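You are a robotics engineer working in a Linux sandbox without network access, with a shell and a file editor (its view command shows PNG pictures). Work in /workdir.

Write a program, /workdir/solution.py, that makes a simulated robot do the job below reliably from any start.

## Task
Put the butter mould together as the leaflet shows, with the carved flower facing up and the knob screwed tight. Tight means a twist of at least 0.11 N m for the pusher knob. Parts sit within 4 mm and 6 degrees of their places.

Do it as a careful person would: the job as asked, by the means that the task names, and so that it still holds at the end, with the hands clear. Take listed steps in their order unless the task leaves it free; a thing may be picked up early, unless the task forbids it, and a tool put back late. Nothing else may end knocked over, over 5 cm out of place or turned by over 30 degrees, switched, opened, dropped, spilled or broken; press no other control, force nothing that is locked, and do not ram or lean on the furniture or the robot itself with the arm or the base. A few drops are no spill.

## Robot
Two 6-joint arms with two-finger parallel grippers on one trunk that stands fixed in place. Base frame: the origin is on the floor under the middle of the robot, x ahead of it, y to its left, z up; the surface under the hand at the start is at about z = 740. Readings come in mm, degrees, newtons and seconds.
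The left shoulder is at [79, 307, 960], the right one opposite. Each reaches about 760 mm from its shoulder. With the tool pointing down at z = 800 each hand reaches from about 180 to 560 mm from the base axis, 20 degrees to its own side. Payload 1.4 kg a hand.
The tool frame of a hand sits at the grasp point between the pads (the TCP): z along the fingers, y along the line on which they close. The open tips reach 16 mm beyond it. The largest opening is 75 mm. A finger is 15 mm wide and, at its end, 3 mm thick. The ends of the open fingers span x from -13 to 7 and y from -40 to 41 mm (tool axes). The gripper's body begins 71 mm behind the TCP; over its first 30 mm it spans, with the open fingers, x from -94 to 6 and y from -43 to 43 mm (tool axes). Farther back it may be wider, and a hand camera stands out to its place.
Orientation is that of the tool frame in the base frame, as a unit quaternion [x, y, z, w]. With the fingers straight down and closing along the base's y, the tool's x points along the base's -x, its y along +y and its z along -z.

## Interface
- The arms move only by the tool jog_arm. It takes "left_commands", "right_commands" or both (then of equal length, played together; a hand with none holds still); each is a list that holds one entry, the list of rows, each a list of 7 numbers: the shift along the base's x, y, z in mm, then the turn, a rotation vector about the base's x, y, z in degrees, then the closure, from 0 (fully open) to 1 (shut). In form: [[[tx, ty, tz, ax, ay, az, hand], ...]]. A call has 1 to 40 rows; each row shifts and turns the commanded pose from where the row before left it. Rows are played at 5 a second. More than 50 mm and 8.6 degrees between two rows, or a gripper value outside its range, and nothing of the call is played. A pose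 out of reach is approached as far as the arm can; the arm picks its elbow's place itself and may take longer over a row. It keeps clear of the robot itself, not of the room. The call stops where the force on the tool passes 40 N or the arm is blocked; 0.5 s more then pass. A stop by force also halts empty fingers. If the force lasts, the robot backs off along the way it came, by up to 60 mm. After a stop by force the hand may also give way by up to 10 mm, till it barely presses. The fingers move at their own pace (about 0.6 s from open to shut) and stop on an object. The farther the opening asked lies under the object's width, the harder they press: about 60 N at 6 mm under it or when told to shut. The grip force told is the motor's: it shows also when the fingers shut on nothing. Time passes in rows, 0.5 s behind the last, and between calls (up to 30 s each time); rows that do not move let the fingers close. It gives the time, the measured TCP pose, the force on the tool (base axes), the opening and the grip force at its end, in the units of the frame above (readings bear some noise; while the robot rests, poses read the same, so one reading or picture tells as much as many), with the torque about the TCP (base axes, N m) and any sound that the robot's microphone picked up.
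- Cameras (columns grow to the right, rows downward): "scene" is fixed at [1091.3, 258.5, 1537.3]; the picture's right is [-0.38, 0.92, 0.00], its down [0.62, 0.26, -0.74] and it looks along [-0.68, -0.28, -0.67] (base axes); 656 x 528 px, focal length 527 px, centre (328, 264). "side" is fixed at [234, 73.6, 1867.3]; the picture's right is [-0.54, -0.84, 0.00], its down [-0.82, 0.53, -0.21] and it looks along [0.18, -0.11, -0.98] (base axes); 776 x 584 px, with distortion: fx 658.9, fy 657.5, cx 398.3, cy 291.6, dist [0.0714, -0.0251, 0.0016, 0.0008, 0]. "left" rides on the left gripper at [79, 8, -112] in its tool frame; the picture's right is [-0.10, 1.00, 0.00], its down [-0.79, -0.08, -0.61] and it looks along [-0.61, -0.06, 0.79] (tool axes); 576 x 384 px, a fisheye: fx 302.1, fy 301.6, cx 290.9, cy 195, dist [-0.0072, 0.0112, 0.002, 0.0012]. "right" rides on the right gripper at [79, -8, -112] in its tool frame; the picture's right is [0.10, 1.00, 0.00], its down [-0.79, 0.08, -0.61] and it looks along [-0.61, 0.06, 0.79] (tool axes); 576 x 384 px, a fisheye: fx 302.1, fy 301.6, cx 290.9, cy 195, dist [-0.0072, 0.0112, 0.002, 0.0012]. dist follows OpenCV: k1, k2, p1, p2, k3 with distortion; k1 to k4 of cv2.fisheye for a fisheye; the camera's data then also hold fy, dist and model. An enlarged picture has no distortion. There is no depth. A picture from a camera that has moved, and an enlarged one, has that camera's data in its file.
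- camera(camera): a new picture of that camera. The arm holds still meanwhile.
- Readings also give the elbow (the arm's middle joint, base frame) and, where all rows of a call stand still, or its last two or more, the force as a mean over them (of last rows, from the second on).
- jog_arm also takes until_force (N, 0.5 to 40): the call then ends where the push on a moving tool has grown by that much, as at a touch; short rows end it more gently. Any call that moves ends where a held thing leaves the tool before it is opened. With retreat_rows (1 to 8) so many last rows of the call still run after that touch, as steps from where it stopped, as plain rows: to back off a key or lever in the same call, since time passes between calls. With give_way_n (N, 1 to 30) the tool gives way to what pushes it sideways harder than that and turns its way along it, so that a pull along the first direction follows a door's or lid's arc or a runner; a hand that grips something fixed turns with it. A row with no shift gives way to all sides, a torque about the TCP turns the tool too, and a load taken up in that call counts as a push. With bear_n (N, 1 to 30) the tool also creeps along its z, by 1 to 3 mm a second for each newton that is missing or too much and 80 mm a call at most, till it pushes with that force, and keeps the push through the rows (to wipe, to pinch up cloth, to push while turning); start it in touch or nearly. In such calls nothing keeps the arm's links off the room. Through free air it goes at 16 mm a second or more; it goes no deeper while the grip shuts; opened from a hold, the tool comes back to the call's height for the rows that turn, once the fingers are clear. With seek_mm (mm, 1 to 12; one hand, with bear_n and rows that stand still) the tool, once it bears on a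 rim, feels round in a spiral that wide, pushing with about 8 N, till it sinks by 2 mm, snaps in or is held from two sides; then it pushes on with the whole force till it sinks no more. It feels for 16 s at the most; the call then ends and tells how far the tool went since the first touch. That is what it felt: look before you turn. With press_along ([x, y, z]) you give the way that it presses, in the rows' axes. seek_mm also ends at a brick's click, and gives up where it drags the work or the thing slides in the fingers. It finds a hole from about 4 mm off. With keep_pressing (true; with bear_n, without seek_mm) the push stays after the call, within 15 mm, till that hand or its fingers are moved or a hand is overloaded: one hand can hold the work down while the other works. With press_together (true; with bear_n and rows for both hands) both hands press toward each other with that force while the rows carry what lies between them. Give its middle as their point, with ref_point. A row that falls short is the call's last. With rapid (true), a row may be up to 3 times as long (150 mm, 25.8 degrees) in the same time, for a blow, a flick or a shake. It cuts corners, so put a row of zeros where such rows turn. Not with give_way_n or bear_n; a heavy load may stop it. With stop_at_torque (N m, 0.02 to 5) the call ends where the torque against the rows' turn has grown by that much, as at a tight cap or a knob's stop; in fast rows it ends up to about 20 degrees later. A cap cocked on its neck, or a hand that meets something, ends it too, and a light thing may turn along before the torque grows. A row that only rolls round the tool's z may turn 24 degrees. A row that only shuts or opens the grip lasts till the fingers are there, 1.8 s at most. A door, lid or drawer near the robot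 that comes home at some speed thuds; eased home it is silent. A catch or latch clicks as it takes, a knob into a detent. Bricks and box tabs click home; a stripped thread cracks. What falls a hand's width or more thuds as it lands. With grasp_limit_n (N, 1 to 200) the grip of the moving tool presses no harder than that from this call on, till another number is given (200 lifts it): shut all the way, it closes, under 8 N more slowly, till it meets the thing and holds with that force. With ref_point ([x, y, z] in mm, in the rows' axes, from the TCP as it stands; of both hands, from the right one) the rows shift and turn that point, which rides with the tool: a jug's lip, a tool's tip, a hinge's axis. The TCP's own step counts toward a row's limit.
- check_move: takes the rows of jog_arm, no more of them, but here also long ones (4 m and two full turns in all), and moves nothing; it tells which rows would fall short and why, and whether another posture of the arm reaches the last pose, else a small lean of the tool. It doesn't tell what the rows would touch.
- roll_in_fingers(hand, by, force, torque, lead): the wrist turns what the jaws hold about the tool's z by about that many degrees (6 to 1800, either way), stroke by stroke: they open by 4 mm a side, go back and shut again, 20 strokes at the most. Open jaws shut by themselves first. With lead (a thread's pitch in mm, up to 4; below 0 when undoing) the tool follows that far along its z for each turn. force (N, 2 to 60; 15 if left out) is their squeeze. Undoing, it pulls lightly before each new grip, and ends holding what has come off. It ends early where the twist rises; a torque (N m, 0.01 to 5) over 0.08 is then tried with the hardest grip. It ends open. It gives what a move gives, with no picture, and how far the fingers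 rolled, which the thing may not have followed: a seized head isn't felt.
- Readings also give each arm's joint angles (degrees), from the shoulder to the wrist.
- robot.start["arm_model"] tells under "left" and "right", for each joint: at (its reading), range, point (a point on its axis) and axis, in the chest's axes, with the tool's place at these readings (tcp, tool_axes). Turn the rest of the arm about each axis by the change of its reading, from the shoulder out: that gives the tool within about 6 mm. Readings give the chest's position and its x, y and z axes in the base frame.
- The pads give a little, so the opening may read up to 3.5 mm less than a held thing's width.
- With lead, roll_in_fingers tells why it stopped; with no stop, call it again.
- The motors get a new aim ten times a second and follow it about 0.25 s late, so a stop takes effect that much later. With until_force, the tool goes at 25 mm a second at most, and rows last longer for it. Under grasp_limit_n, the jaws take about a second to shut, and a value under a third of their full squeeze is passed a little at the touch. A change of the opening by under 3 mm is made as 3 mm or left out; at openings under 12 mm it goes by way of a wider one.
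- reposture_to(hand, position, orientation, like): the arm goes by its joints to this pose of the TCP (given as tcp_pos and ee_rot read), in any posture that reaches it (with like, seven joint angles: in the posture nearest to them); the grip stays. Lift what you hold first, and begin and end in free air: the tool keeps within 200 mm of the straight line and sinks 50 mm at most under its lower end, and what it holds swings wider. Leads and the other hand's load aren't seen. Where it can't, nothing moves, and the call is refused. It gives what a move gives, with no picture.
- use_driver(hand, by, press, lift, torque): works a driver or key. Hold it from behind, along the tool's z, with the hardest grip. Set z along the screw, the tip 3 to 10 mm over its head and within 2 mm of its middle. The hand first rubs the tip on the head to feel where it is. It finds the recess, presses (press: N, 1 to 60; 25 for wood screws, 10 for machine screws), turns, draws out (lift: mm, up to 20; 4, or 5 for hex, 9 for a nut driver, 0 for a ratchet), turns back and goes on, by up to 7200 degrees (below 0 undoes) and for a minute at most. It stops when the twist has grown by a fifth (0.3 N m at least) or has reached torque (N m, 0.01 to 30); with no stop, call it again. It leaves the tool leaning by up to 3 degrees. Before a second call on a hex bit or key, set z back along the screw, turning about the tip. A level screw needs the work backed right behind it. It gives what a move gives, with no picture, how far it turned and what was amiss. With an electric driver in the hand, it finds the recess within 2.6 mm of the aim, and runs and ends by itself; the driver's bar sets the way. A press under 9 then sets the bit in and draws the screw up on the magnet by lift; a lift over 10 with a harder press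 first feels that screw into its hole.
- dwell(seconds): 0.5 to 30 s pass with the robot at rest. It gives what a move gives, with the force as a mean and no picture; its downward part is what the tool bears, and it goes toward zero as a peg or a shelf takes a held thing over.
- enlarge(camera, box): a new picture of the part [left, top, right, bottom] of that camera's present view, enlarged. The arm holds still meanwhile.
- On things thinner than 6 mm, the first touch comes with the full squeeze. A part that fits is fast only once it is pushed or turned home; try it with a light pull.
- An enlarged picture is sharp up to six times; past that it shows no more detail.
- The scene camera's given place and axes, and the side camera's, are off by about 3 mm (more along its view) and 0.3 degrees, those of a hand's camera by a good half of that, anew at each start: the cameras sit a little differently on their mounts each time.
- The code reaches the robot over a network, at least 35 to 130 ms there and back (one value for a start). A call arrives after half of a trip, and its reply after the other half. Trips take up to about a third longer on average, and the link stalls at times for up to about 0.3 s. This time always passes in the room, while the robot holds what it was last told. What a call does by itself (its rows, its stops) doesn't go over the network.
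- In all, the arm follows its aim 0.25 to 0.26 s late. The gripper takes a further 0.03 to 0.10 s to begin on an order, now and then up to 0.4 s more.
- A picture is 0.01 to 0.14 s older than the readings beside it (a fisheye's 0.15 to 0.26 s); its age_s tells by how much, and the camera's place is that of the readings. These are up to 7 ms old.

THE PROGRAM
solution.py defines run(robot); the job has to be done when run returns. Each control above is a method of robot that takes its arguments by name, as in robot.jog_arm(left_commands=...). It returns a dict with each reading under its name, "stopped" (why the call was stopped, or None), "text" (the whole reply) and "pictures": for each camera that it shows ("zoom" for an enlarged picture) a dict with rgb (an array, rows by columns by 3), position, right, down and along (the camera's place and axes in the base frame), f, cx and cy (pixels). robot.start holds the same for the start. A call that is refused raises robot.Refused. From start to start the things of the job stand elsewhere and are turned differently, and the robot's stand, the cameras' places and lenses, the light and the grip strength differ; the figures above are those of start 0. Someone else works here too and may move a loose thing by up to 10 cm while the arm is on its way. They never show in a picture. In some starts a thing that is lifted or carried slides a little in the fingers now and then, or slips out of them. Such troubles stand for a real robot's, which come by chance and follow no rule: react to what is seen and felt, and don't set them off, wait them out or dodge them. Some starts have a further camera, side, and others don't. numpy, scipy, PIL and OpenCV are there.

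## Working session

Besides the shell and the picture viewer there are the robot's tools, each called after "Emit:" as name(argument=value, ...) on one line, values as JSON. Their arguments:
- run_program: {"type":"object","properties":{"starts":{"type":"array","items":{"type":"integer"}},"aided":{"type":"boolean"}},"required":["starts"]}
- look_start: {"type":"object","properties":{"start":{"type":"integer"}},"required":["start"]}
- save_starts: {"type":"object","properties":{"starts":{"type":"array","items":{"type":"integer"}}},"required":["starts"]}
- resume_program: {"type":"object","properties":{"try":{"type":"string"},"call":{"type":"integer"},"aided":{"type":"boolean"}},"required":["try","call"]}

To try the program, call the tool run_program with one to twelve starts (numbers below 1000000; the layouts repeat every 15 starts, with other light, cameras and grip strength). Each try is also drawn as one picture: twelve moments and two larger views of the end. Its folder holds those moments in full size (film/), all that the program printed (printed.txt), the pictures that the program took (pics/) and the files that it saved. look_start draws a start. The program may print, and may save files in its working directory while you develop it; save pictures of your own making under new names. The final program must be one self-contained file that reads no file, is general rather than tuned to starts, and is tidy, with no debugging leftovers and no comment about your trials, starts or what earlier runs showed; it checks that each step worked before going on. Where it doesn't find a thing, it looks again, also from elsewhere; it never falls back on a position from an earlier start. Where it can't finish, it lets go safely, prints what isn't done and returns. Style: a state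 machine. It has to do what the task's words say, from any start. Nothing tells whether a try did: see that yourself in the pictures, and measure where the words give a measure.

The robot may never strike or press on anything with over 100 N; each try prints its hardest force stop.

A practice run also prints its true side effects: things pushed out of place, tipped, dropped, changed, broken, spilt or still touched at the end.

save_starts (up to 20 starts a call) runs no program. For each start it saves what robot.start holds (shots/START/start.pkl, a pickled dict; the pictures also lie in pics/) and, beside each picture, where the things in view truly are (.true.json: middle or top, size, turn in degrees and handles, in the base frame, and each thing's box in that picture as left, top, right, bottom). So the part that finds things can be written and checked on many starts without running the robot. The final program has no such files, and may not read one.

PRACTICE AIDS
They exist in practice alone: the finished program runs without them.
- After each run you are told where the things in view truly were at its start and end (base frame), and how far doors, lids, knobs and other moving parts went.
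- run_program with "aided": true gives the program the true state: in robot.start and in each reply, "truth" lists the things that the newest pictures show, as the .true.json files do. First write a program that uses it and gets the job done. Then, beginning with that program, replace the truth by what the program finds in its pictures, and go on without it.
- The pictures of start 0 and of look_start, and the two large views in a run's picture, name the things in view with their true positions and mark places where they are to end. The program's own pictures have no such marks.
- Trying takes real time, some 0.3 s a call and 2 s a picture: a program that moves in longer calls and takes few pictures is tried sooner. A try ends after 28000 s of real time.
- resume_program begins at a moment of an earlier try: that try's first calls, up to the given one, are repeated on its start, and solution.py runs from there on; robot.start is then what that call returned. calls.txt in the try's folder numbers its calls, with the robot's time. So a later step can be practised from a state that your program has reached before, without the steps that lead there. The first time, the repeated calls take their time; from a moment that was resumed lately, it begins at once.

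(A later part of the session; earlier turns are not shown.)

```bash
cd /workdir; cat src/e_fit.py src/e_search.py
```

```text
# ---------------------------------------------------------------- estimating poses from pictures

class Numbers:
    """Plain unknown numbers."""

    def __init__(self, count):
        self.value = np.zeros(count)

    @staticmethod
    def moved(value, step):
        return value + step


class Node:
    """An unknown pose in its parent's frame (the base frame if there is none), with or without a shape."""

    moved = staticmethod(nudged)

    def __init__(self, value, parent=None, shape=None):
        self.value, self.parent, self.shape = value, parent, shape

    @property
    def pose(self):
        return self.parent.pose @ self.value if self.parent else self.value

    def lineage(self):
        return [self] + (self.parent.lineage() if self.parent else [])

    def leverage(self, points, directions):
        """How far points of this node move along the directions for each of its six steps."""
        axes = self.parent.pose[:3, :3] if self.parent else np.eye(3)
        return np.c_[directions @ axes, np.radians(np.cross(points - self.pose[:3, 3], directions)) @ axes]


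class Belief:
    """All unknowns with their joint covariance: an extended Kalman filter. Doubts are standard deviations."""

    def __init__(self):
        self.unknowns, self.cov = [], np.zeros((0, 0))

    def add(self, unknown, doubt):
        unknown.slot = slice(len(self.cov), len(self.cov) + len(doubt))
        self.unknowns.append(unknown)
        self.cov = np.pad(self.cov, (0, len(doubt)))
        self.loosen(unknown, doubt)
        return unknown

    def loosen(self, unknown, doubt):
        """Add a doubt for each of its numbers, or a matrix of doubts: one column for each way it may have moved."""
        ways = doubt if np.ndim(doubt) == 2 else np.diag(doubt)
        self.cov[unknown.slot, unknown.slot] += ways @ ways.T

    def derive(self, unknown, doubt, terms=()):
        """From now on this unknown's error is a sum of (other unknown, matrix) terms, plus fresh doubt."""
        F = np.zeros((len(doubt), len(self.cov)))
        for other, matrix in terms:
            F[:, other.slot] += matrix
        rows = F @ self.cov
        self.cov[unknown.slot], self.cov[:, unknown.slot] = rows, rows.T
        self.cov[unknown.slot, unknown.slot] = rows @ F.T
        self.loosen(unknown, doubt)

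    def doubt(self, unknown):
        return np.sqrt(np.diag(self.cov)[unknown.slot])

    def save(self):
        return [unknown.value for unknown in self.unknowns], self.cov.copy()

    def restore(self, saved):
        for unknown, value in zip(self.unknowns, saved[0]):
            unknown.value = value
        self.cov = saved[1].copy()

    def shift(self, saved, steps):
        """Set all unknowns to their saved values, moved by the steps."""
        for unknown, value in zip(self.unknowns, saved[0]):
            if steps[unknown.slot].any():
                unknown.value = unknown.moved(value, steps[unknown.slot])


def sample(image, uv):
    """Bilinear samples of an image at an array of pixel places."""
    grid = uv.astype(np.float32).reshape(len(uv), -1, 2)
    values = cv2.remap(image, grid, None, cv2.INTER_LINEAR, borderMode=cv2.BORDER_REPLICATE)
    return values.reshape(uv.shape[:-1] + image.shape[2:])


def hidden(eye, points, nodes):
    """Which of the points the nodes hide from the eye."""
    mask = np.zeros(len(points), bool)
    for node in nodes if len(points) else ():
        back = inv(node.pose)
        own_eye, own_points = apply(back, eye), apply(back, points)
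        for solid in node.shape.solids:
            mask |= solid.blocks(own_eye, own_points)
    return mask


class View:
    """A picture without distortion, the node of the camera that took it, and what may hide things in it."""

    BINS = 12

    def __init__(self, picture, camera):
        self.rgb = np.ascontiguousarray(picture['rgb'][..., :3]).astype(np.float32)
        self.f, self.centre = picture['f'], vec(picture['cx'], picture['cy']) - 0.5
        self.size = vec(self.rgb.shape[1], self.rgb.shape[0])
        self.camera, self.covers = camera, []
        self._tensors, self._layers = {}, {}

    def project(self, points):
        x = apply(inv(self.camera.pose), points)
        depth = np.maximum(x[..., 2:], 1.0)
        return x[..., :2] / depth * self.f + self.centre, depth[..., 0]

    def inside(self, uv, margin=3):
        return ((uv > margin) & (uv < self.size - 1 - margin)).all(-1)

    def hidden(self, points, owner):
        return hidden(self.camera.pose[:3, 3], points, {owner, *self.covers})

    @cached_property
    def colours(self):
        """For each pixel, how well it suits light wood, dark wood and a mat (0 to 1), by its redness."""
        logs = np.log(cv2.GaussianBlur(self.rgb, (0, 0), 1.0) + 4)
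        redness = logs[..., 0] - logs[..., 1]
        redness -= np.clip(np.percentile(redness[::4, ::4], 65), 0.15, 0.42)
        return np.dstack([np.interp(redness, *ramp) for ramp in (
            ((-0.24, -0.15, 0.12, 0.22), (0, 1, 1, 0)), ((-0.15, 0, 0.12), (0, 0.4, 1)), ((-0.22, -0.12), (1, 0)))])

    def tensor(self, blur):
        """Colour structure tensor (xx, xy, yy), and the local brightness."""
        if blur not in self._tensors:
            smooth = cv2.GaussianBlur(self.rgb, (0, 0), blur)
            gx, gy = (cv2.Sobel(smooth, cv2.CV_32F, *order, scale=1 / 8) for order in ((1, 0), (0, 1)))
            light = cv2.GaussianBlur(smooth.mean(2), (0, 0), 2 * blur)
            self._tensors[blur] = cv2.merge([(gx * gx).sum(2), (gx * gy).sum(2), (gy * gy).sum(2), light])
        return self._tensors[blur]

    def strength(self, uv, normals, blur):
        """Edge strength across the normals at these places (points x places x 2); about 1 at a faint edge."""
        xx, xy, yy, light = np.moveaxis(sample(self.tensor(blur), uv), -1, 0)
        nx, ny = normals[:, :1], normals[:, 1:]
        across = np.maximum(xx * nx * nx + 2 * xy * nx * ny + yy * ny * ny, 0)
        along = np.maximum(xx + yy - across, 0)
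        return np.maximum(np.sqrt(across) - np.sqrt(along), 0) * np.hypot(blur, 1.2) / (1.2 + 0.035 * light)

    def layers(self, cell):
        """For each direction of edge, a coarse map (a cell is so many pixels) of where there is one."""
        if cell not in self._layers:
            xx, xy, yy, light = cv2.split(self.tensor(1.0))
            size = np.sqrt(np.sqrt((xx - yy) ** 2 + 4 * xy ** 2)) * np.hypot(1.0, 1.2) / (1.2 + 0.035 * light)
            merit, heading = size ** 2 / (size ** 2 + 1.5), np.arctan2(2 * xy, xx - yy)
            maps = []
            for k in range(self.BINS):
                layer = merit * np.maximum(np.cos(heading - np.float32(2 * np.pi * k / self.BINS)), 0) ** 4
                layer = cv2.dilate(layer.astype(np.float32), np.ones((cell + 1, cell + 1), np.uint8))
                maps.append(cv2.GaussianBlur(layer[::cell, ::cell], (0, 0), 0.6))
            self._layers[cell] = np.array(maps)
        return self._layers[cell]


class Trace:
    """The visible edge points of one node in one view."""

    def __init__(self, view, node):
        self.view, self.node = view, node
        T = node.pose
        places, tangents, weights, probes = node.shape.contour(apply(inv(T), view.camera.pose[:3, 3]))
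        uv, depth = view.project(apply(T, places))
        ok = view.inside(uv) & (depth > 20)
        ok[ok] = ~view.hidden(apply(T, probes[ok]), node)
        self.places, self.weights, self.uv = places[ok], weights[ok], uv[ok]
        self.share = self.weights.sum() / weights.sum()
        along = unit(view.project(apply(T, (places + 0.2 * tangents)[ok]))[0] - self.uv)
        self.normals = np.c_[along[:, 1], -along[:, 0]]
        self.scale = view.f / depth[ok]     # pixels per mm

    def __len__(self):
        return len(self.places)

    def scan(self, reach, blur):
        """List the edges in the picture within reach pixels of each point."""
        step = max(0.5, blur / 2)
        offsets = np.arange(-np.ceil(reach / step) - 1, np.ceil(reach / step) + 2) * step
        line = self.uv[:, None] + offsets[:, None] * self.normals[:, None]
        aside = np.c_[-self.normals[:, 1], self.normals[:, 0]] * np.clip(0.4 * self.scale, 0.5, 2.0)[:, None]
        s = sum(self.view.strength(line + k * aside[:, None], self.normals, blur) for k in (-1, 0, 1)) / 3
        left, mid, right = s[:, :-2], s[:, 1:-1], s[:, 2:]
        peak = (mid > left) & (mid >= right)
        bend = np.where(peak, left + right - 2 * mid, -1.0)
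        self.found = offsets[1:-1] + step * np.where(peak, 0.5 * (left - right) / np.minimum(bend, -1e-9), 0)
        self.merit = np.where(peak, mid ** 2 / (mid ** 2 + 1.0), 0) * (mid > 0.4)

    def moved(self):
        """How many pixels each point has moved across its edge since the trace was made."""
        return ((self.view.project(apply(self.node.pose, self.places))[0] - self.uv) * self.normals).sum(1)

    def match(self, spread):
        """Each point's distance to its likeliest edge in pixels, and the weight that this deserves."""
        gaps = self.found - self.moved()[:, None]
        odds = self.merit * np.exp(-0.5 * (gaps / spread) ** 2)
        rows, best = np.arange(len(gaps)), odds.argmax(1)
        noise = 4.0 * (0.25 ** 2 + (0.12 * self.scale) ** 2 + (0.3 * spread) ** 2)
        return gaps[rows, best], odds[rows, best] / (odds.sum(1) + 0.25) * self.weights / noise

    def slopes(self, count):
        """Pixels across the edge for a step of each of the belief's count numbers."""
        points = apply(self.node.pose, self.places)
        camera = self.view.camera.pose
        x = apply(inv(camera), points)
        pull = np.c_[self.normals, -(self.normals * x[:, :2]).sum(1) / x[:, 2]] * (self.view.f / x[:, 2:])
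        pull = pull @ camera[:3, :3].T
        own, seer = set(self.node.lineage()), set(self.view.camera.lineage())
        J = np.zeros((len(self), count))
        for node in own ^ seer:
            J[:, node.slot] = node.leverage(points, pull) * (1 if node in own else -1)
        return J

    def hits(self):
        """For each point, how well it lies on an edge of the picture (0 to 1)."""
        slack = np.maximum(1.0, 0.3 * self.scale)[:, None]
        self.scan(3 * slack.max(), 1.0)
        return (self.merit * np.exp(-0.5 * (self.found / slack) ** 2)).max(1)


def traces_of(view, nodes):
    return [trace for trace in (Trace(view, node) for node in nodes) if len(trace) >= 4]


def balanced(traces):
    """The traces' weights, raised for edges of a rare direction: a board's short ends count like its long sides."""
    normals, weights = (np.concatenate([getattr(trace, name) for trace in traces]) for name in ('normals', 'weights'))
    spread = normals.T @ (normals * weights[:, None]) / weights.sum() + 0.1 * np.eye(2)
    weights = weights * (np.linalg.solve(spread, normals.T).T * normals).sum(1)
    return weights / weights.sum()


def support(traces):
    """The share of the edge points that lie on edges of the picture."""
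    return balanced(traces) @ np.concatenate([trace.hits() for trace in traces]) if traces else 0.0


def warp_slopes(trace, middle):
    """Pixels across the edge for a shift (two), a twist and a zoom about the middle."""
    arms, normals = trace.uv - middle, trace.normals
    return np.c_[normals, arms[:, 0] * normals[:, 1] - arms[:, 1] * normals[:, 0], (arms * normals).sum(1)]


def seek(belief, traces):
    """Slide, twist and zoom the traces over their picture as far as the belief allows.

    Returns the best few matches, each as a list of pairs: a trace, and the pixels to go across its edges.
    """
    if not traces:
        return []
    view = traces[0].view
    uv, normals = (np.concatenate([getattr(trace, name) for trace in traces]) for name in ('uv', 'normals'))
    middle = uv.mean(0)
    radius = np.linalg.norm(uv - middle, axis=1).max()
    warps = [warp_slopes(trace, middle) for trace in traces]
    B = np.vstack(warps) / (1, 1, radius, radius)
    gain = np.linalg.solve(B.T @ B + np.eye(4), B.T) @ np.vstack([t.slopes(len(belief.cov)) for t in traces])
    spans = 3 * np.sqrt(np.einsum('ij,jk,ik->i', gain, belief.cov, gain))
    reach = min(spans[:2].max(), 260)
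    if spans.max() < 2.5 * np.median(traces[0].scale):
        return []
    cell = max(2, int(np.ceil(reach / 22)))
    cells = int(np.ceil(reach / cell))
    pad = 2 * cells + 4
    layers = np.pad(view.layers(cell), ((0, 0), (pad, pad), (pad, pad)))
    windows = np.lib.stride_tricks.sliding_window_view(layers, (2 * cells + 1,) * 2, axis=(1, 2))
    every = max(1, len(uv) // 200)
    arms, weights = (uv - middle)[::every], balanced(traces)[::every]
    headings = np.arctan2(normals[::every, 1], normals[::every, 0])
    twists, zooms = (np.linspace(-1, 1, 2 * n + 1) * (n > 0) * min(span / radius, most)
                     for span, most in zip(spans[2:], (0.4, 0.15)) for n in [min(4, round(span / (2.5 * cell)))])
    matches = []
    for twist in twists:
        kinds = np.round((headings + twist) * view.BINS / np.pi).astype(int) % view.BINS
        for zoom in zooms:
            places = middle + arms @ np.array([[1 + zoom, twist], [-twist, 1 + zoom]])
            corner = np.clip(np.round(places / cell).astype(int) + pad - cells, 0, np.array(windows.shape[2:0:-1]) - 1)
            scores = np.tensordot(weights, windows[kinds, corner[:, 1], corner[:, 0]], 1)
            for _ in range(3):
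                row, column = np.unravel_index(scores.argmax(), scores.shape)
                matches.append((scores[row, column], vec((column - cells) * cell, (row - cells) * cell, twist, zoom)))
                scores[max(row - 2, 0):row + 3, max(column - 2, 0):column + 3] = 0
    matches.sort(key=lambda match: -match[0])
    best = []
    for score, warp in matches:
        if score > 0.8 * matches[0][0] and all(np.linalg.norm((warp - other)[:2]) > 2.5 * cell for other in best):
            best.append(warp)
    return [[(trace, slopes @ warp) for trace, slopes in zip(traces, warps)] for warp in best[:3]]


def fit(belief, views, nodes, hint=(), reaches=(2.5, 1.2, 0.6)):
    """Update the belief so that the nodes' edges lie on the pictures'. hint: matches of seek to start from.

    reaches: how many mm to search in each round. Returns the surprise: the update's size in doubts.
    """
    prior = belief.save()
    P, steps = prior[1], np.zeros(len(belief.cov))
    pull, used, H = np.zeros(0), np.zeros(0, int), np.zeros((0, 0))

    def advance(traces, matches):
        J = np.vstack([trace.slopes(len(P)) for trace in traces])
        gaps, weights = (np.concatenate(column) for column in zip(*matches))
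        used = np.flatnonzero(J.any(0))
        J = J[:, used]
        H = J.T @ (J * weights[:, None])
        pull = np.linalg.solve(np.eye(len(used)) + H @ P[np.ix_(used, used)], J.T @ (gaps * weights) + H @ steps[used])
        steps[:] = P[:, used] @ pull
        belief.shift(prior, steps)
        return pull, used, H

    for _ in range(2 if hint else 0):
        advance([t for t, _ in hint], [(goal - t.moved(), t.weights / (4 * t.scale) ** 2) for t, goal in hint])
    for reach in reaches:
        traces = [trace for view in views for trace in traces_of(view, nodes)]
        if not traces:
            break
        spreads = [max(0.9, reach * np.median(trace.scale)) for trace in traces]
        for trace, spread in zip(traces, spreads):
            trace.scan(2.5 * spread, 1.0 if spread < 5 else 2.0)
        for narrowing in (1.0, 0.85, 0.7):
            pull, used, H = advance(traces, [t.match(spread * narrowing) for t, spread in zip(traces, spreads)])
    cov = P - P[:, used] @ np.linalg.solve(np.eye(len(used)) + H @ P[np.ix_(used, used)], H) @ P[used]
    belief.cov = (cov + cov.T) / 2
    return float(np.sqrt(max(pull @ steps[used], 0)))


# ---------------------------------------------------------------- searching the table

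class Figure:
    """What a thing, with all that is fitted on it, shows from any side. members: (kind, pose) pairs."""

    def __init__(self, members):
        self.members, self._aspects = members, {}
        self.corners = np.vstack([apply(pose, kind.corners) for kind, pose in members])

    def _shown(self, eye, points):
        return ~np.any([solid.blocks(apply(inv(pose), eye), apply(inv(pose), points))
                        for kind, pose in self.members for solid in kind.shape.solids], axis=0)

    def aspect(self, eye):
        """A few edge points (place, tangent, weight) and surface points (place, colour) seen from about this side."""
        key = tuple(np.round(unit(eye) * 6).astype(int))
        if key not in self._aspects:
            eye, edges, skin = unit(eye) * 900, [], []
            for kind, pose in self.members:
                places, tangents, weights, probes = kind.shape.contour(apply(inv(pose), eye))
                rows = np.c_[apply(pose, places), tangents @ pose[:3, :3].T, weights]
                edges.append(rows[self._shown(eye, apply(pose, probes))])
                points = apply(pose, kind.shape.skin[:, :3] + 0.5 * kind.shape.skin[:, 3:])
                skin.append(np.c_[points, np.full(len(points), kind.colour)][self._shown(eye, points)])
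            edges, skin = np.vstack(edges), np.vstack(skin)
            self._aspects[key] = edges[::1 + len(edges) // 110], skin[::1 + len(skin) // 30]
        return self._aspects[key]


class Sweep:
    """A view's edges and colours laid out over a stretch of the table, at many heights, to search for shapes in."""

    CELL, RISE, TILE, RIM = 3.0, 4.0, 40, 76            # mm, mm, cells, cells
    FLOOR = TABLE + MAT[2] / 2

    def __init__(self, view, low, high, height=104.0):
        self.view, self.camera_pose, self.low = view, view.camera.pose, np.asarray(low, float)
        self.counts = np.ceil((high - self.low) / self.CELL).astype(int)
        self.tiles = np.ceil(self.counts / self.TILE).astype(int)
        ticks = [lo + self.CELL * np.arange(-self.RIM, n * self.TILE + self.RIM) for lo, n in zip(self.low, self.tiles)]
        grid = np.stack(np.meshgrid(*ticks, [self.FLOOR], indexing='ij'), -1)[:, :, 0]
        depth = view.project(np.r_[(self.low + high) / 2, TABLE])[1]
        cell = int(np.clip(round(2.2 * view.f / depth), 1, 8))
        edges = view.layers(cell)
        edges = np.clip(edges - 0.6 * edges.mean(0), 0, 1)
        colours = view.colours[::cell, ::cell]
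        maps = np.dstack([*edges, colours])
        maps = (255 * np.pad(maps, ((0, 0), (0, 0), (0, 1)))).astype(np.uint8)
        levels = []
        for rise in np.arange(0, height + self.RISE, self.RISE):
            uv = (view.project(grid + rise * UP)[0] / cell).astype(np.float32)
            fours = [cv2.remap(np.ascontiguousarray(maps[..., k:k + 4]), uv, None, cv2.INTER_LINEAR,
                               borderValue=(50,) * 4) for k in range(0, maps.shape[2], 4)]
            levels.append(np.dstack(fours).transpose(2, 0, 1).copy())
        self.windows = np.lib.stride_tricks.sliding_window_view(np.array(levels), (self.TILE,) * 2, axis=(2, 3))

    def covers(self, place):
        return (np.abs(place - self.low - self.counts * self.CELL / 2) < self.counts * self.CELL / 2).all()

    def _mean(self, places, layers, weights, tile):
        cells = np.round(places[:, :2] / self.CELL).astype(int) + self.RIM + self.TILE * tile
        levels = np.clip(np.round(places[:, 2] / self.RISE).astype(int), 0, len(self.windows) - 1)
        return np.tensordot((weights / weights.sum() / 255).astype(np.float32), self.windows[levels, layers, cells[:, 0], cells[:, 1]], 1)

    def candidates(self, figure, rest, period, count):
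        """The likeliest places of a figure that lies as rest says, turned about the upright: (score, pose)."""
        view, eye = self.view, self.camera_pose[:3, 3]
        radius = np.linalg.norm(apply(rest, figure.corners)[:, :2], axis=1).max()
        yaws = np.linspace(0, period, max(1, round(np.radians(period) * radius / 8)), endpoint=False)
        best = np.zeros((2, *(self.tiles * self.TILE)))
        for tile in map(np.array, np.ndindex(*self.tiles)):
            centre = np.r_[self.low + (tile + 0.5) * self.TILE * self.CELL, self.FLOOR]
            if not view.inside(view.project(centre)[0], -view.size.min() / 3):
                continue
            patch = best[(slice(None), *(slice(k * self.TILE, (k + 1) * self.TILE) for k in tile))]
            for yaw in yaws:
                T = spin(0, 0, yaw) @ rest
                edges, skin = figure.aspect(apply(inv(T), eye - centre))
                ends = apply(T, [edges[:, :3], edges[:, :3] + edges[:, 3:6]])
                along = np.diff(view.project(ends + centre)[0], axis=0)[0]
                layers = np.round(np.arctan2(-along[:, 0], along[:, 1]) * view.BINS / np.pi).astype(int) % view.BINS
                colour = self._mean(apply(T, skin[:, :3]), view.BINS + skin[:, 3].astype(int), np.ones(len(skin)), tile)
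                score = self._mean(ends[0], layers, edges[:, 6], tile) * (0.5 + 0.5 * colour)
                patch[1][score > patch[0]] = yaw
                np.maximum(patch[0], score, out=patch[0])
        scores, found = best[0, :self.counts[0], :self.counts[1]], []
        for _ in range(count):
            i, j = np.unravel_index(scores.argmax(), scores.shape)
            found.append((scores[i, j], flat(*(self.low + self.CELL * vec(i, j)), self.FLOOR, best[1, i, j]) @ rest))
            scores[max(i - 5, 0):i + 6, max(j - 5, 0):j + 6] = 0
        return found
```

```bash
cd /workdir; cat src/f_robot.py src/g_world.py src/h_find.py
```

```text
# ---------------------------------------------------------------- arms and cameras

def camera_pose(picture):
    u, _, vt = np.linalg.svd(np.c_[picture['right'], picture['down'], picture['along']])
    return frame(picture['position'], u @ vt)


class Arm:
    """One arm. Poses given to it are true ones; it keeps learning how its readings differ from the truth."""

    FRICTION = vec(0.03, 0.1, 0.08, 0.11, 0.13, 0.18)      # degrees by which each joint trails its command
    ERRORS = np.r_[[0.7, 0.8, 0.8, 1.5, 1.5, 2.0], [0.8] * 4, [1.5] * 3, [1.0] * 3, [2.0] * 3]
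    PLAY = vec(0.9, 0.9, 0.9, 0.2, 0.2, 0.2)              # error that no posture explains
    JITTER = vec(0.4, 0.4, 0.4, 0.15, 0.15, 0.15)         # error that is new after every move

    def __init__(self, robot, name, belief):
        self.robot, self.name, self.belief = robot, name, belief
        start = robot.start
        self.linkage = Linkage(start['arm_model'][name], frame(start['chest position']))
        self.read = self.aim = self._reading(start)
        self.errors = belief.add(Numbers(len(self.ERRORS)), self.ERRORS)
        self.tool = belief.add(Node(self.read, shape=PALM), self.PLAY)
        self.slopes = self._slopes(self.read)
        belief.derive(self.tool, self.PLAY, [(self.errors, self.slopes)])
        self.fingers = {side: Node(np.eye(4), self.tool, shape) for side, shape in FINGERS.items()}
        self.links = Node(np.eye(4), shape=Shape())
        self.trail = np.zeros(6)            # the way each joint last moved
        self.opening = WIDEST               # as ordered
        self.load = None
        self._follow(start)

    def _reading(self, reply):
        return frame(reply[self.name + '_tcp_pos'], Rotation.from_quat(reply[self.name + '_ee_rot']).as_matrix())

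    def _slopes(self, read):
        """The tool's error for each of the arm's errors: joint offsets, joint sag, tool offsets and a shift."""
        T, points, axes = self.linkage.forward(self.linkage.inverse(read)[0])
        joints = np.c_[np.radians(np.cross(axes, T[:3, 3] - points)), axes].T
        weight = (np.cross(apply(T, (-44, 0, -110)) - points, -UP) * axes).sum(1) / 300
        return np.c_[joints, (joints * weight)[:, 1:5], np.kron(np.eye(2), T[:3, :3]), np.eye(6, 3)]

    def _follow(self, reply):
        """Carry the belief over to a new reading."""
        read = self._reading(reply)
        slopes = self._slopes(read)
        way = offset(read, self.read)
        kept = np.exp(-np.linalg.norm(way[:3]) / 400 - np.linalg.norm(way[3:]) / 120)
        change = slopes - kept * self.slopes
        self.tool.value = nudged(read, kept * offset(self.tool.value, self.read) + change @ self.errors.value)
        self.belief.derive(self.tool, np.hypot(self.PLAY * np.sqrt(1 - kept ** 2), self.JITTER),
                           [(self.tool, kept * np.eye(6)), (self.errors, change)])
        self.read, self.slopes, self.reply = read, slopes, reply
        self.width, self.force = reply[self.name + '_width'], vec(*reply[self.name + '_force'])
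        for side, finger in self.fingers.items():
            finger.value = frame((0, side * self.width / 2, 0))
        self.links.shape.solids = self.rods(self.joints())

    def rods(self, q):
        T, points, _ = self.linkage.forward(q)
        return [Rod(a, b, 50.0) for a, b in zip(points[1:], [*points[2:], apply(T, (-44, 0, -150))])]

    def joints(self):
        return self.linkage.inverse(self.read)[0]

    def reading_for(self, T):
        """What the arm would read with its tool truly at T."""
        way = offset(T, self.tool.value)
        kept = np.exp(-np.linalg.norm(way[:3]) / 400 - np.linalg.norm(way[3:]) / 120)
        error = offset(self.tool.value, self.read)
        guess = nudged(T, -error)
        return nudged(T, -kept * error - (self._slopes(guess) - kept * self.slopes) @ self.errors.value)

    def room(self, T):
        """Degrees left to the nearest joint limit with the tool at about T."""
        return self.linkage.inverse(nudged(T, -offset(self.tool.value, self.read)))[1]

    def _row(self, step):
        return [*map(float, step), float(np.clip(1 - self.opening / WIDEST, 0, 1))]

    def jog(self, steps, **options):
        """Play steps of the commanded pose. Returns why the arm stopped short, if it did."""
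        for first in range(0, len(steps), 40):
            rows = [self._row(step) for step in steps[first:first + 40]]
            reply = self.robot.jog_arm(**{self.name + '_commands': [rows]}, **options)
            self._follow(reply)
            if reply['stopped']:
                self.aim = self.read
                return reply['stopped']
        return None

    def glide(self, poses, strained=False, **options):
        """Pass through true tool poses, one a row, making up for the joints' friction, and come to rest.

        strained: something has kept the tool from its last aim, so that the rows have to start from there.
        """
        q = self.joints()
        if not strained:
            self.aim = self.linkage.forward(q + self.FRICTION * self.trail)[0]
        steps = []
        for T in poses:
            goal = self.linkage.inverse(self.reading_for(T))[0]
            self.trail = np.where(np.abs(goal - q) > 0.02, np.sign(goal - q), self.trail)
            q, last = goal, self.aim
            self.aim = self.linkage.forward(q + self.FRICTION * self.trail)[0]
            step = offset(self.aim, last)
            pieces = int(np.ceil(max(np.linalg.norm(step[:3]) / 48, np.linalg.norm(step[3:]) / 8.4, 1e-9)))
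            steps += [step / pieces] * pieces
        return self.jog(steps + [np.zeros(6)] * 2, **options)

    def set_fingers(self, opening, squeeze=200):
        self.opening = opening
        return self.jog([np.zeros(6)] * (4 if squeeze > 60 else 7), grasp_limit_n=squeeze)


class Camera:
    """A fixed camera, or one that rides on an arm."""

    WOBBLE = vec(0.1, 0.1, 0.1, 0.01, 0.01, 0.01)         # error that is new in every picture

    def __init__(self, robot, name, belief, arm=None):
        self.robot, self.name, self.arm = robot, name, arm
        self.lens = robot.start['pictures'][name]
        pose = camera_pose(self.lens)
        if arm:
            self.node = belief.add(Node(inv(arm.read) @ pose, arm.tool), [1.8] * 3 + [0.25] * 3)
        else:
            self.node = belief.add(Node(pose), [3.5] * 3 + [0.35] * 3)

    def pixels(self, slopes):
        """Where rays (x / z, y / z) lie in the plain picture."""
        lens = self.lens
        K = np.array([[lens['f'], 0, lens['cx']], [0, lens.get('fy', lens['f']), lens['cy']], [0, 0, 1]], float)
        rays, still = np.c_[slopes, np.ones(len(slopes))], np.zeros(3)
        if lens.get('model') == 'fisheye':
            return cv2.fisheye.projectPoints(rays[None], still, still, K, np.array(lens['dist'], float))[0][0]
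        return cv2.projectPoints(rays, still, still, K, np.array(lens.get('dist', np.zeros(5)), float))[0][:, 0]

    def box(self, points):
        """The part of the plain picture whose enlargement shows the points; None if they are out of view."""
        x = apply(inv(self.node.pose), points)
        slopes = np.clip(x[:, :2] / np.maximum(x[:, 2:], 1.0), -1.3, 1.3)
        low, high = slopes.min(0), slopes.max(0)
        size = vec(*self.lens['rgb'].shape[1::-1])
        if self.arm:
            # The enlargement is the square round the box: a flat box gives a better hold on its height.
            middle = np.clip((low + high) / 2, (-0.9, -0.6), (0.9, 0.6))
            half = np.clip(np.maximum(high - middle, middle - low).max() * 1.08, 0.2, 1.1)
            (left, row), (right, other_row) = self.pixels(middle + [(-half, 0), (half, 0)])
            corners = np.array([(left, (row + other_row) / 2 - 8), (right, (row + other_row) / 2 + 8)])
        else:
            uv = self.pixels(slopes)
            low, high = np.maximum(uv.min(0), 0), np.minimum(uv.max(0), size)
            if (high - low).min() < 8:
                return None
            half = size * np.clip(((high - low + 8) / size).max(), 1 / 6, 1) / 2
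            middle = np.clip((low + high) / 2, half, size - half)
            corners = np.array([middle - half, middle + half])
        corners = np.clip(np.round(corners), 0, size).astype(int)
        return corners.ravel().tolist() if (corners[1] - corners[0]).min() >= 8 else None

    def view(self, points):
        box = self.box(points)
        if box is None:
            return None
        return View(self.robot.enlarge(camera=self.name, box=box)['pictures']['zoom'], self.node)


# ---------------------------------------------------------------- what is where

class Thing(Node):
    """A part or a mat. Its parent is a tool while it is held, and the base board once it is fitted."""

    def __init__(self, kind):
        super().__init__(np.eye(4), shape=kind.shape)
        self.kind = kind
        self.found = False

    def box(self, margin=0.0):
        """Corners of the box round it, in the base frame."""
        x, y, z = self.kind.size
        x, y = x / 2 + margin, y / 2 + margin
        return apply(self.pose, [(a, b, c) for a in (-x, x) for b in (-y, y) for c in (-margin, z + margin)])


def fixture(pose, *solids):
    node = Node(pose, shape=Shape())
    node.shape.solids = list(solids)
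    return node


def gap(points, nodes, limit=40.0):
    """The distance from the points to the nearest of the nodes' solids, up to a limit."""
    low, high = points.min(0), points.max(0)
    for node in nodes:
        pose, own = node.pose, None
        for solid in node.shape.solids:
            middle = apply(pose, solid.middle)
            if np.linalg.norm(middle - np.clip(middle, low, high)) < solid.radius + limit:
                own = apply(inv(pose), points) if own is None else own
                near = own[((own - solid.middle) ** 2).sum(1) < (solid.radius + limit) ** 2]
                limit = min(limit, solid.distance(near).min(initial=limit))
    return limit


class World:
    """The robot's picture of itself and of the things on the table."""

    RESTING = vec(6, 6, 0.2, 0.1, 0.1, 5)                 # doubts about a thing that lies flat,
    LEANING = vec(6, 6, 4, 4, 4, 5)                       # one that may lean on an edge,
    GRIPPED = vec(2, 0.3, 2, 0.8, 2.5, 0.8)               # and one in the fingers (tool axes)
    SLIPPED = vec(6, 0.5, 6, 1, 5, 1)
    NUDGED = vec(10, 10, 0.3, 0.3, 0.3, 5)
    RAISED = vec(2, 2, 8, 3, 3, 2)

    def __init__(self, robot):
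        self.robot, self.belief = robot, Belief()
        self.arms = [Arm(robot, name, self.belief) for name in ('right', 'left')]
        for arm in self.arms:
            arm.camera = Camera(robot, arm.name, self.belief, arm)
        self.fixed_cameras = [Camera(robot, name, self.belief) for name in ('scene', 'side')
                              if name in robot.start['pictures']]
        self.stock = [self.belief.add(Thing(kind), [0] * 6) for kind in (BASE, MATS, MATS, *LEAFLET)]
        self.base = self.stock[0]
        self.fixtures = [fixture(np.eye(4), block((-100, 140), (-450, 450), (TABLE, TABLE + 100)))]

    @property
    def things(self):
        return [thing for thing in self.stock if (self.base if thing.parent is self.base else thing).found]

    @property
    def missing(self):
        return [thing for thing in self.stock if not thing.found]

    def of_kind(self, kind):
        return [thing for thing in self.things if thing.kind is kind]

    def lacking(self, kind):
        return next((thing for thing in self.missing if thing.kind is kind), None)

    def family(self, root):
        return [root] + [thing for thing in self.stock if thing.parent is root]

    def attach(self, thing, parent, doubt, pose=None):
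        """Give a thing a new parent (None: the table), and start afresh with its pose."""
        pose = thing.pose if pose is None else pose
        thing.parent, thing.value, thing.found = parent, inv(parent.pose) @ pose if parent else pose, True
        self.belief.derive(thing, doubt)

    def install(self, part, pose):
        """Count a part as fitted at this pose in the base board's frame."""
        self.attach(part, self.base, vec(part.kind.play, part.kind.play, 0.5, 0.4, 0.4, 0.5), self.base.pose @ pose)

    def lose(self, thing):
        self.attach(thing, None, [0] * 6)
        thing.found = False

    def bedded(self, kind, pose):
        """How a thing with this face down comes to rest here, on the table or a mat: its pose and the doubts."""
        if kind is MATS:
            return flat(*pose[:2, 3], TABLE, yaw_of(pose)), np.zeros(6)
        points = apply(pose, kind.points)
        middle, floor = (points.min(0) + points.max(0)) / 2, points[:, 2].min()
        foot = points[points[:, 2] < floor + 0.5]
        probes = np.vstack([middle, foot])
        mats = self.of_kind(MATS)
        depths = np.max([(MAT[:2] / 2 - np.abs(apply(inv(mat.pose), probes)[:, :2])).min(1) for mat in mats]
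                        + [np.full(len(probes), -99.0)], axis=0)
        if depths[0] > 12:
            return raised(pose, TABLE + MAT[2] - floor), self.RESTING
        if depths.max() < -8:
            return raised(pose, TABLE - floor), self.RESTING if len(mats) == 2 else self.LEANING
        rows = np.c_[foot[:, :2] - middle[:2], np.ones(len(foot))]
        a, b, c = linprog([0, 0, 1], -rows, -MAT[2] * (depths[1:] > 0), bounds=[(-0.3, 0.3)] * 2 + [(0, None)]).x
        tipped = frame((*middle[:2], TABLE + c), rot(np.degrees([b, -a, 0])))
        return tipped @ frame((-middle[0], -middle[1], -floor)) @ pose, self.LEANING

    def lay(self, thing, pose, camera=None):
        """Let a thing rest at about this pose. If a camera showed it there, it shares that camera's error."""
        pose, doubt = self.bedded(thing.kind, pose)
        self.attach(thing, None, doubt, pose)
        if camera:
            ray = pose[:3, 3] - camera.pose[:3, 3]
            ways = np.c_[np.eye(2), -ray[:2] / ray[2]]
            terms = [(node, np.eye(6, 2) @ node.leverage(pose[:3, 3], ways)) for node in camera.lineage()]
            self.belief.derive(thing, doubt, terms)

    def mat_row(self):
        """A frame between the two mats, x pointing away from the robot, and how far they reach to either side."""
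        right, left = sorted((mat.pose[:3, 3] for mat in self.of_kind(MATS)), key=lambda p: p[1])
        way = left - right
        return flat(*(left + right) / 2, np.degrees(np.arctan2(-way[0], way[1]))), (np.linalg.norm(way) + MAT[0]) / 2

    def covers(self):
        robot = [node for arm in self.arms for node in (arm.tool, arm.links, *arm.fingers.values())]
        return self.things + self.fixtures + robot

    def swivel(self, part, degrees):
        """The doubt about a held part that may have turned by so much between the pads."""
        return degrees * np.r_[np.radians(np.cross((0, 1, 0), part.value[:3, 3] - PAD)), 0, 1, 0][:, None]

    def strays(self, thing):
        """Where else a thing may have got to unnoticed: (pose in its parent's frame, doubt, handicap)."""
        if thing.parent is None:
            return [(thing.value, self.NUDGED, 0.05)] + [(thing.value @ spin(0, 0, 180), self.NUDGED, 0.08)] * (thing.kind is SIDE)
        if thing.parent is self.base:
            return [(thing.value, self.RAISED, 0.05)]
        turned = [frame(PAD) @ spin(0, angle, 0) @ frame(-PAD) @ thing.value for angle in (-10, -4.5, 4.5, 10)]
        return [(thing.value, self.GRIPPED, 0.04), (thing.value, self.SLIPPED, 0.1),
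                *((pose, self.swivel(thing, 2.5), 0.04) for pose in turned)]

    def standard(self, thing):
        """The least support at which a fit is trusted. The growing mould has many faint edges, and no look-alikes."""
        return 0.45 if len(self.family(thing)) > 1 else 0.57

    def lock(self, views, root, strays=(), leniency=0.0):
        """Fit a thing, with all that is fitted on it, to views. A fit that falls short of the standard is dropped.

        Returns its support (None if the thing is hidden), and how many views agree, less one if it has strayed.
        """
        belief, nodes = self.belief, self.family(root)
        for view in views:
            view.covers = self.covers()
        views = [view for view in views if sum(trace.weights.sum() for trace in traces_of(view, nodes)) >= 14]
        if not views:
            return None, 0
        before, results = belief.save(), []
        for pose, doubt, handicap in [(root.value, np.zeros(6), 0.0), *strays]:
            belief.restore(before)
            belief.loosen(root, doubt)
            root.value = pose
            prior = belief.save()
            for hints in product(*(seek(belief, traces_of(view, nodes))[:4 - len(views)] or [[]] for view in views)):
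                penalty = 0.0015 * fit(belief, views, nodes, sum(hints, [])) ** 2
                scores = np.array([support(traces_of(view, nodes)) for view in views]) - penalty
                results.append((scores.mean() - handicap, scores, handicap > 0, belief.save()))
                belief.restore(prior)
        _, scores, strayed, after = max(results, key=lambda result: result[0])
        score, least = scores.mean() if strayed else scores.max(), self.standard(root)
        belief.restore(after if score >= least - leniency else before)
        return score, (scores >= least - 0.05).sum() - strayed

    def exposure(self, camera, thing):
        """How many edge points of a thing, with all that is fitted on it, are in a camera's sight."""
        eye, points = camera.node.pose[:3, 3], []
        for node in self.family(thing):
            points.append(apply(node.pose, node.shape.contour(apply(inv(node.pose), eye))[3]))
        return (~hidden(eye, np.vstack(points), self.covers())).sum()

    def look(self, arm, things, points=None, views=1):
        """Look at things with an arm's camera (if any), then with the fixed ones, till so many views agree on each.

        Returns the things that didn't show where they should.
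        """
        points = np.vstack([thing.box(8) for thing in things]) if points is None else points
        exposures = {camera: [self.exposure(camera, thing) for thing in things] for camera in self.fixed_cameras}
        cameras = [camera for camera in self.fixed_cameras if max(exposures[camera]) >= 14]
        cameras = ([arm.camera] if arm else []) + sorted(cameras, key=lambda camera: -min(exposures[camera]))
        for camera in cameras:
            self.belief.loosen(camera.node, camera.WOBBLE)
        before, taken, unseen = self.belief.save(), [], things
        for camera in cameras:
            taken += filter(None, [camera.view(points)])
            if len(taken) >= views or camera is cameras[-1]:
                self.belief.restore(before)
                scores, agreeing = zip(*(self.lock(taken, thing, self.strays(thing)) for thing in things))
                unseen = [thing for thing, score in zip(things, scores) if (score or 0) < self.standard(thing)]
                if not unseen and min(agreeing) >= views:
                    break
        return unseen


class Finder:
    """Searches pictures for the things that are missing."""

    LEAD = 0.22                             # least score in a sweep that is worth a try

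    def __init__(self, world):
        self.world = world
        self.figures = {kind: Figure([(kind, np.eye(4))]) for kind in {thing.kind for thing in world.stock}}

    def figure(self, thing):
        fitted = self.world.family(thing)[1:]
        if not fitted:
            return self.figures[thing.kind]
        return Figure([(thing.kind, np.eye(4))] + [(part.kind, part.value) for part in fitted])

    def candidates(self, thing, sweep):
        """A sweep's best places for the thing: (score, how it lies, its place as the camera has it)."""
        kind = thing.kind
        rest = spin(0, 0, yaw_of(thing.value) - 90) if thing is self.world.base else np.eye(4)
        for score, pose in sweep.candidates(self.figure(thing), rest, kind.period, 14):
            if score > self.LEAD:
                for flip in (0, 180) if kind is SIDE else (0,):
                    yield score, pose @ spin(0, 0, flip), apply(inv(sweep.camera_pose), pose[:3, 3])

    def lay(self, thing, pose, sighted, view):
        """Lay a thing where the camera's ray to it meets its bed."""
        eye = view.camera.pose[:3, 3]
        ray = apply(view.camera.pose, sighted) - eye
        height = pose[2, 3]
        for _ in range(2):
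            placed = frame(eye + ray * (height - eye[2]) / ray[2], pose[:3, :3])
            height = self.world.bedded(thing.kind, placed)[0][2, 3]
        self.world.lay(thing, placed, view.camera)

    def plausible(self, thing):
        """Whether it lies near the mats, and inside nothing else."""
        world = self.world
        if len(world.of_kind(MATS)) == 2:
            row, reach = world.mat_row()
            x, y, _ = apply(inv(row), thing.pose[:3, 3])
            if x > MAT[0] / 2 + 60 or abs(y) > reach + 60:
                return False
        others = [other for other in world.things if other not in world.family(thing) and other.kind is not MATS]
        return gap(apply(thing.pose, thing.shape.skin[:, :3] - 4 * thing.shape.skin[:, 3:]), others, 1.0) >= 0

    @staticmethod
    def tint(view, thing):
        """How well the colours in the picture suit the thing."""
        points = apply(thing.pose, thing.shape.skin[:, :3] + 0.5 * thing.shape.skin[:, 3:])
        uv = view.project(points)[0]
        shown = view.inside(uv)
        shown[shown] = ~view.hidden(points[shown], thing)
        return sample(view.colours, uv[shown])[:, thing.kind.colour].mean() if shown.any() else 0.0

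    def merit(self, thing, views):
        """Fit a thing to the views. Returns how well they bear it out."""
        world, scores = self.world, []
        for view in views:
            score = world.lock([view], thing, leniency=0.07)[0] if self.plausible(thing) else None
            if score is not None:
                shown = max(trace.share for trace in traces_of(view, world.family(thing)))
                scores.append(score * (0.6 + 0.4 * self.tint(view, thing)) * min(1.0, 0.5 + shown))
            if max(scores, default=0) < world.standard(thing) - 0.17:
                return 0.0
        return (max(scores) + np.mean(scores)) / 2 if self.plausible(thing) else 0.0

    def attempt(self, thing, lead, views, least):
        """The merit of a thing at a lead; it counts as found there if that is enough."""
        before = self.world.belief.save()
        self.lay(thing, *lead, views[0])
        merit = self.merit(thing, views)
        if merit < least:
            self.world.belief.restore(before)
            thing.found = False
        return merit

    def find_mats(self, sweeps):
        world = self.world
        for mat in [thing for thing in world.missing if thing.kind is MATS]:
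            leads = [(score, pose, sighted, sweep.view) for sweep in sweeps
                     for score, pose, sighted in self.candidates(mat, sweep) if score > 0.38 and
                     all(np.linalg.norm(offset(pose, other.pose)[:2]) > MAT[0] for other in world.of_kind(MATS))]
            if leads:
                self.lay(mat, *max(leads, key=lambda lead: lead[0])[1:])

    def search(self, sweeps):
        """Find what can be found in these sweeps: the mats first, as the rest may lie on them."""
        world, tried = self.world, []
        self.find_mats(sweeps)
        queues = [(kind, sweep, self.candidates(thing, sweep)) for sweep in sweeps
                  for kind, thing in {thing.kind: thing for thing in world.missing if thing.kind is not MATS}.items()]
        for _ in range(4):
            for kind, sweep, queue in queues:
                for _, *lead in islice(queue, 4) if world.lacking(kind) else ():
                    views = [sweep.view] + [other.view for other in sweeps if other.view.camera is not sweep.view.camera
                                            and other.covers(lead[0][:2, 3])][:1]
                    tried.append((self.attempt(world.lacking(kind), lead, views, np.inf), kind, lead, views))
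            while tried:
                merit, kind, lead, views = tried.pop(np.argmax([entry[0] for entry in tried]))
                thing = world.lacking(kind)
                if thing and merit > world.standard(thing) - 0.1:
                    self.attempt(thing, lead, views, world.standard(thing))
```

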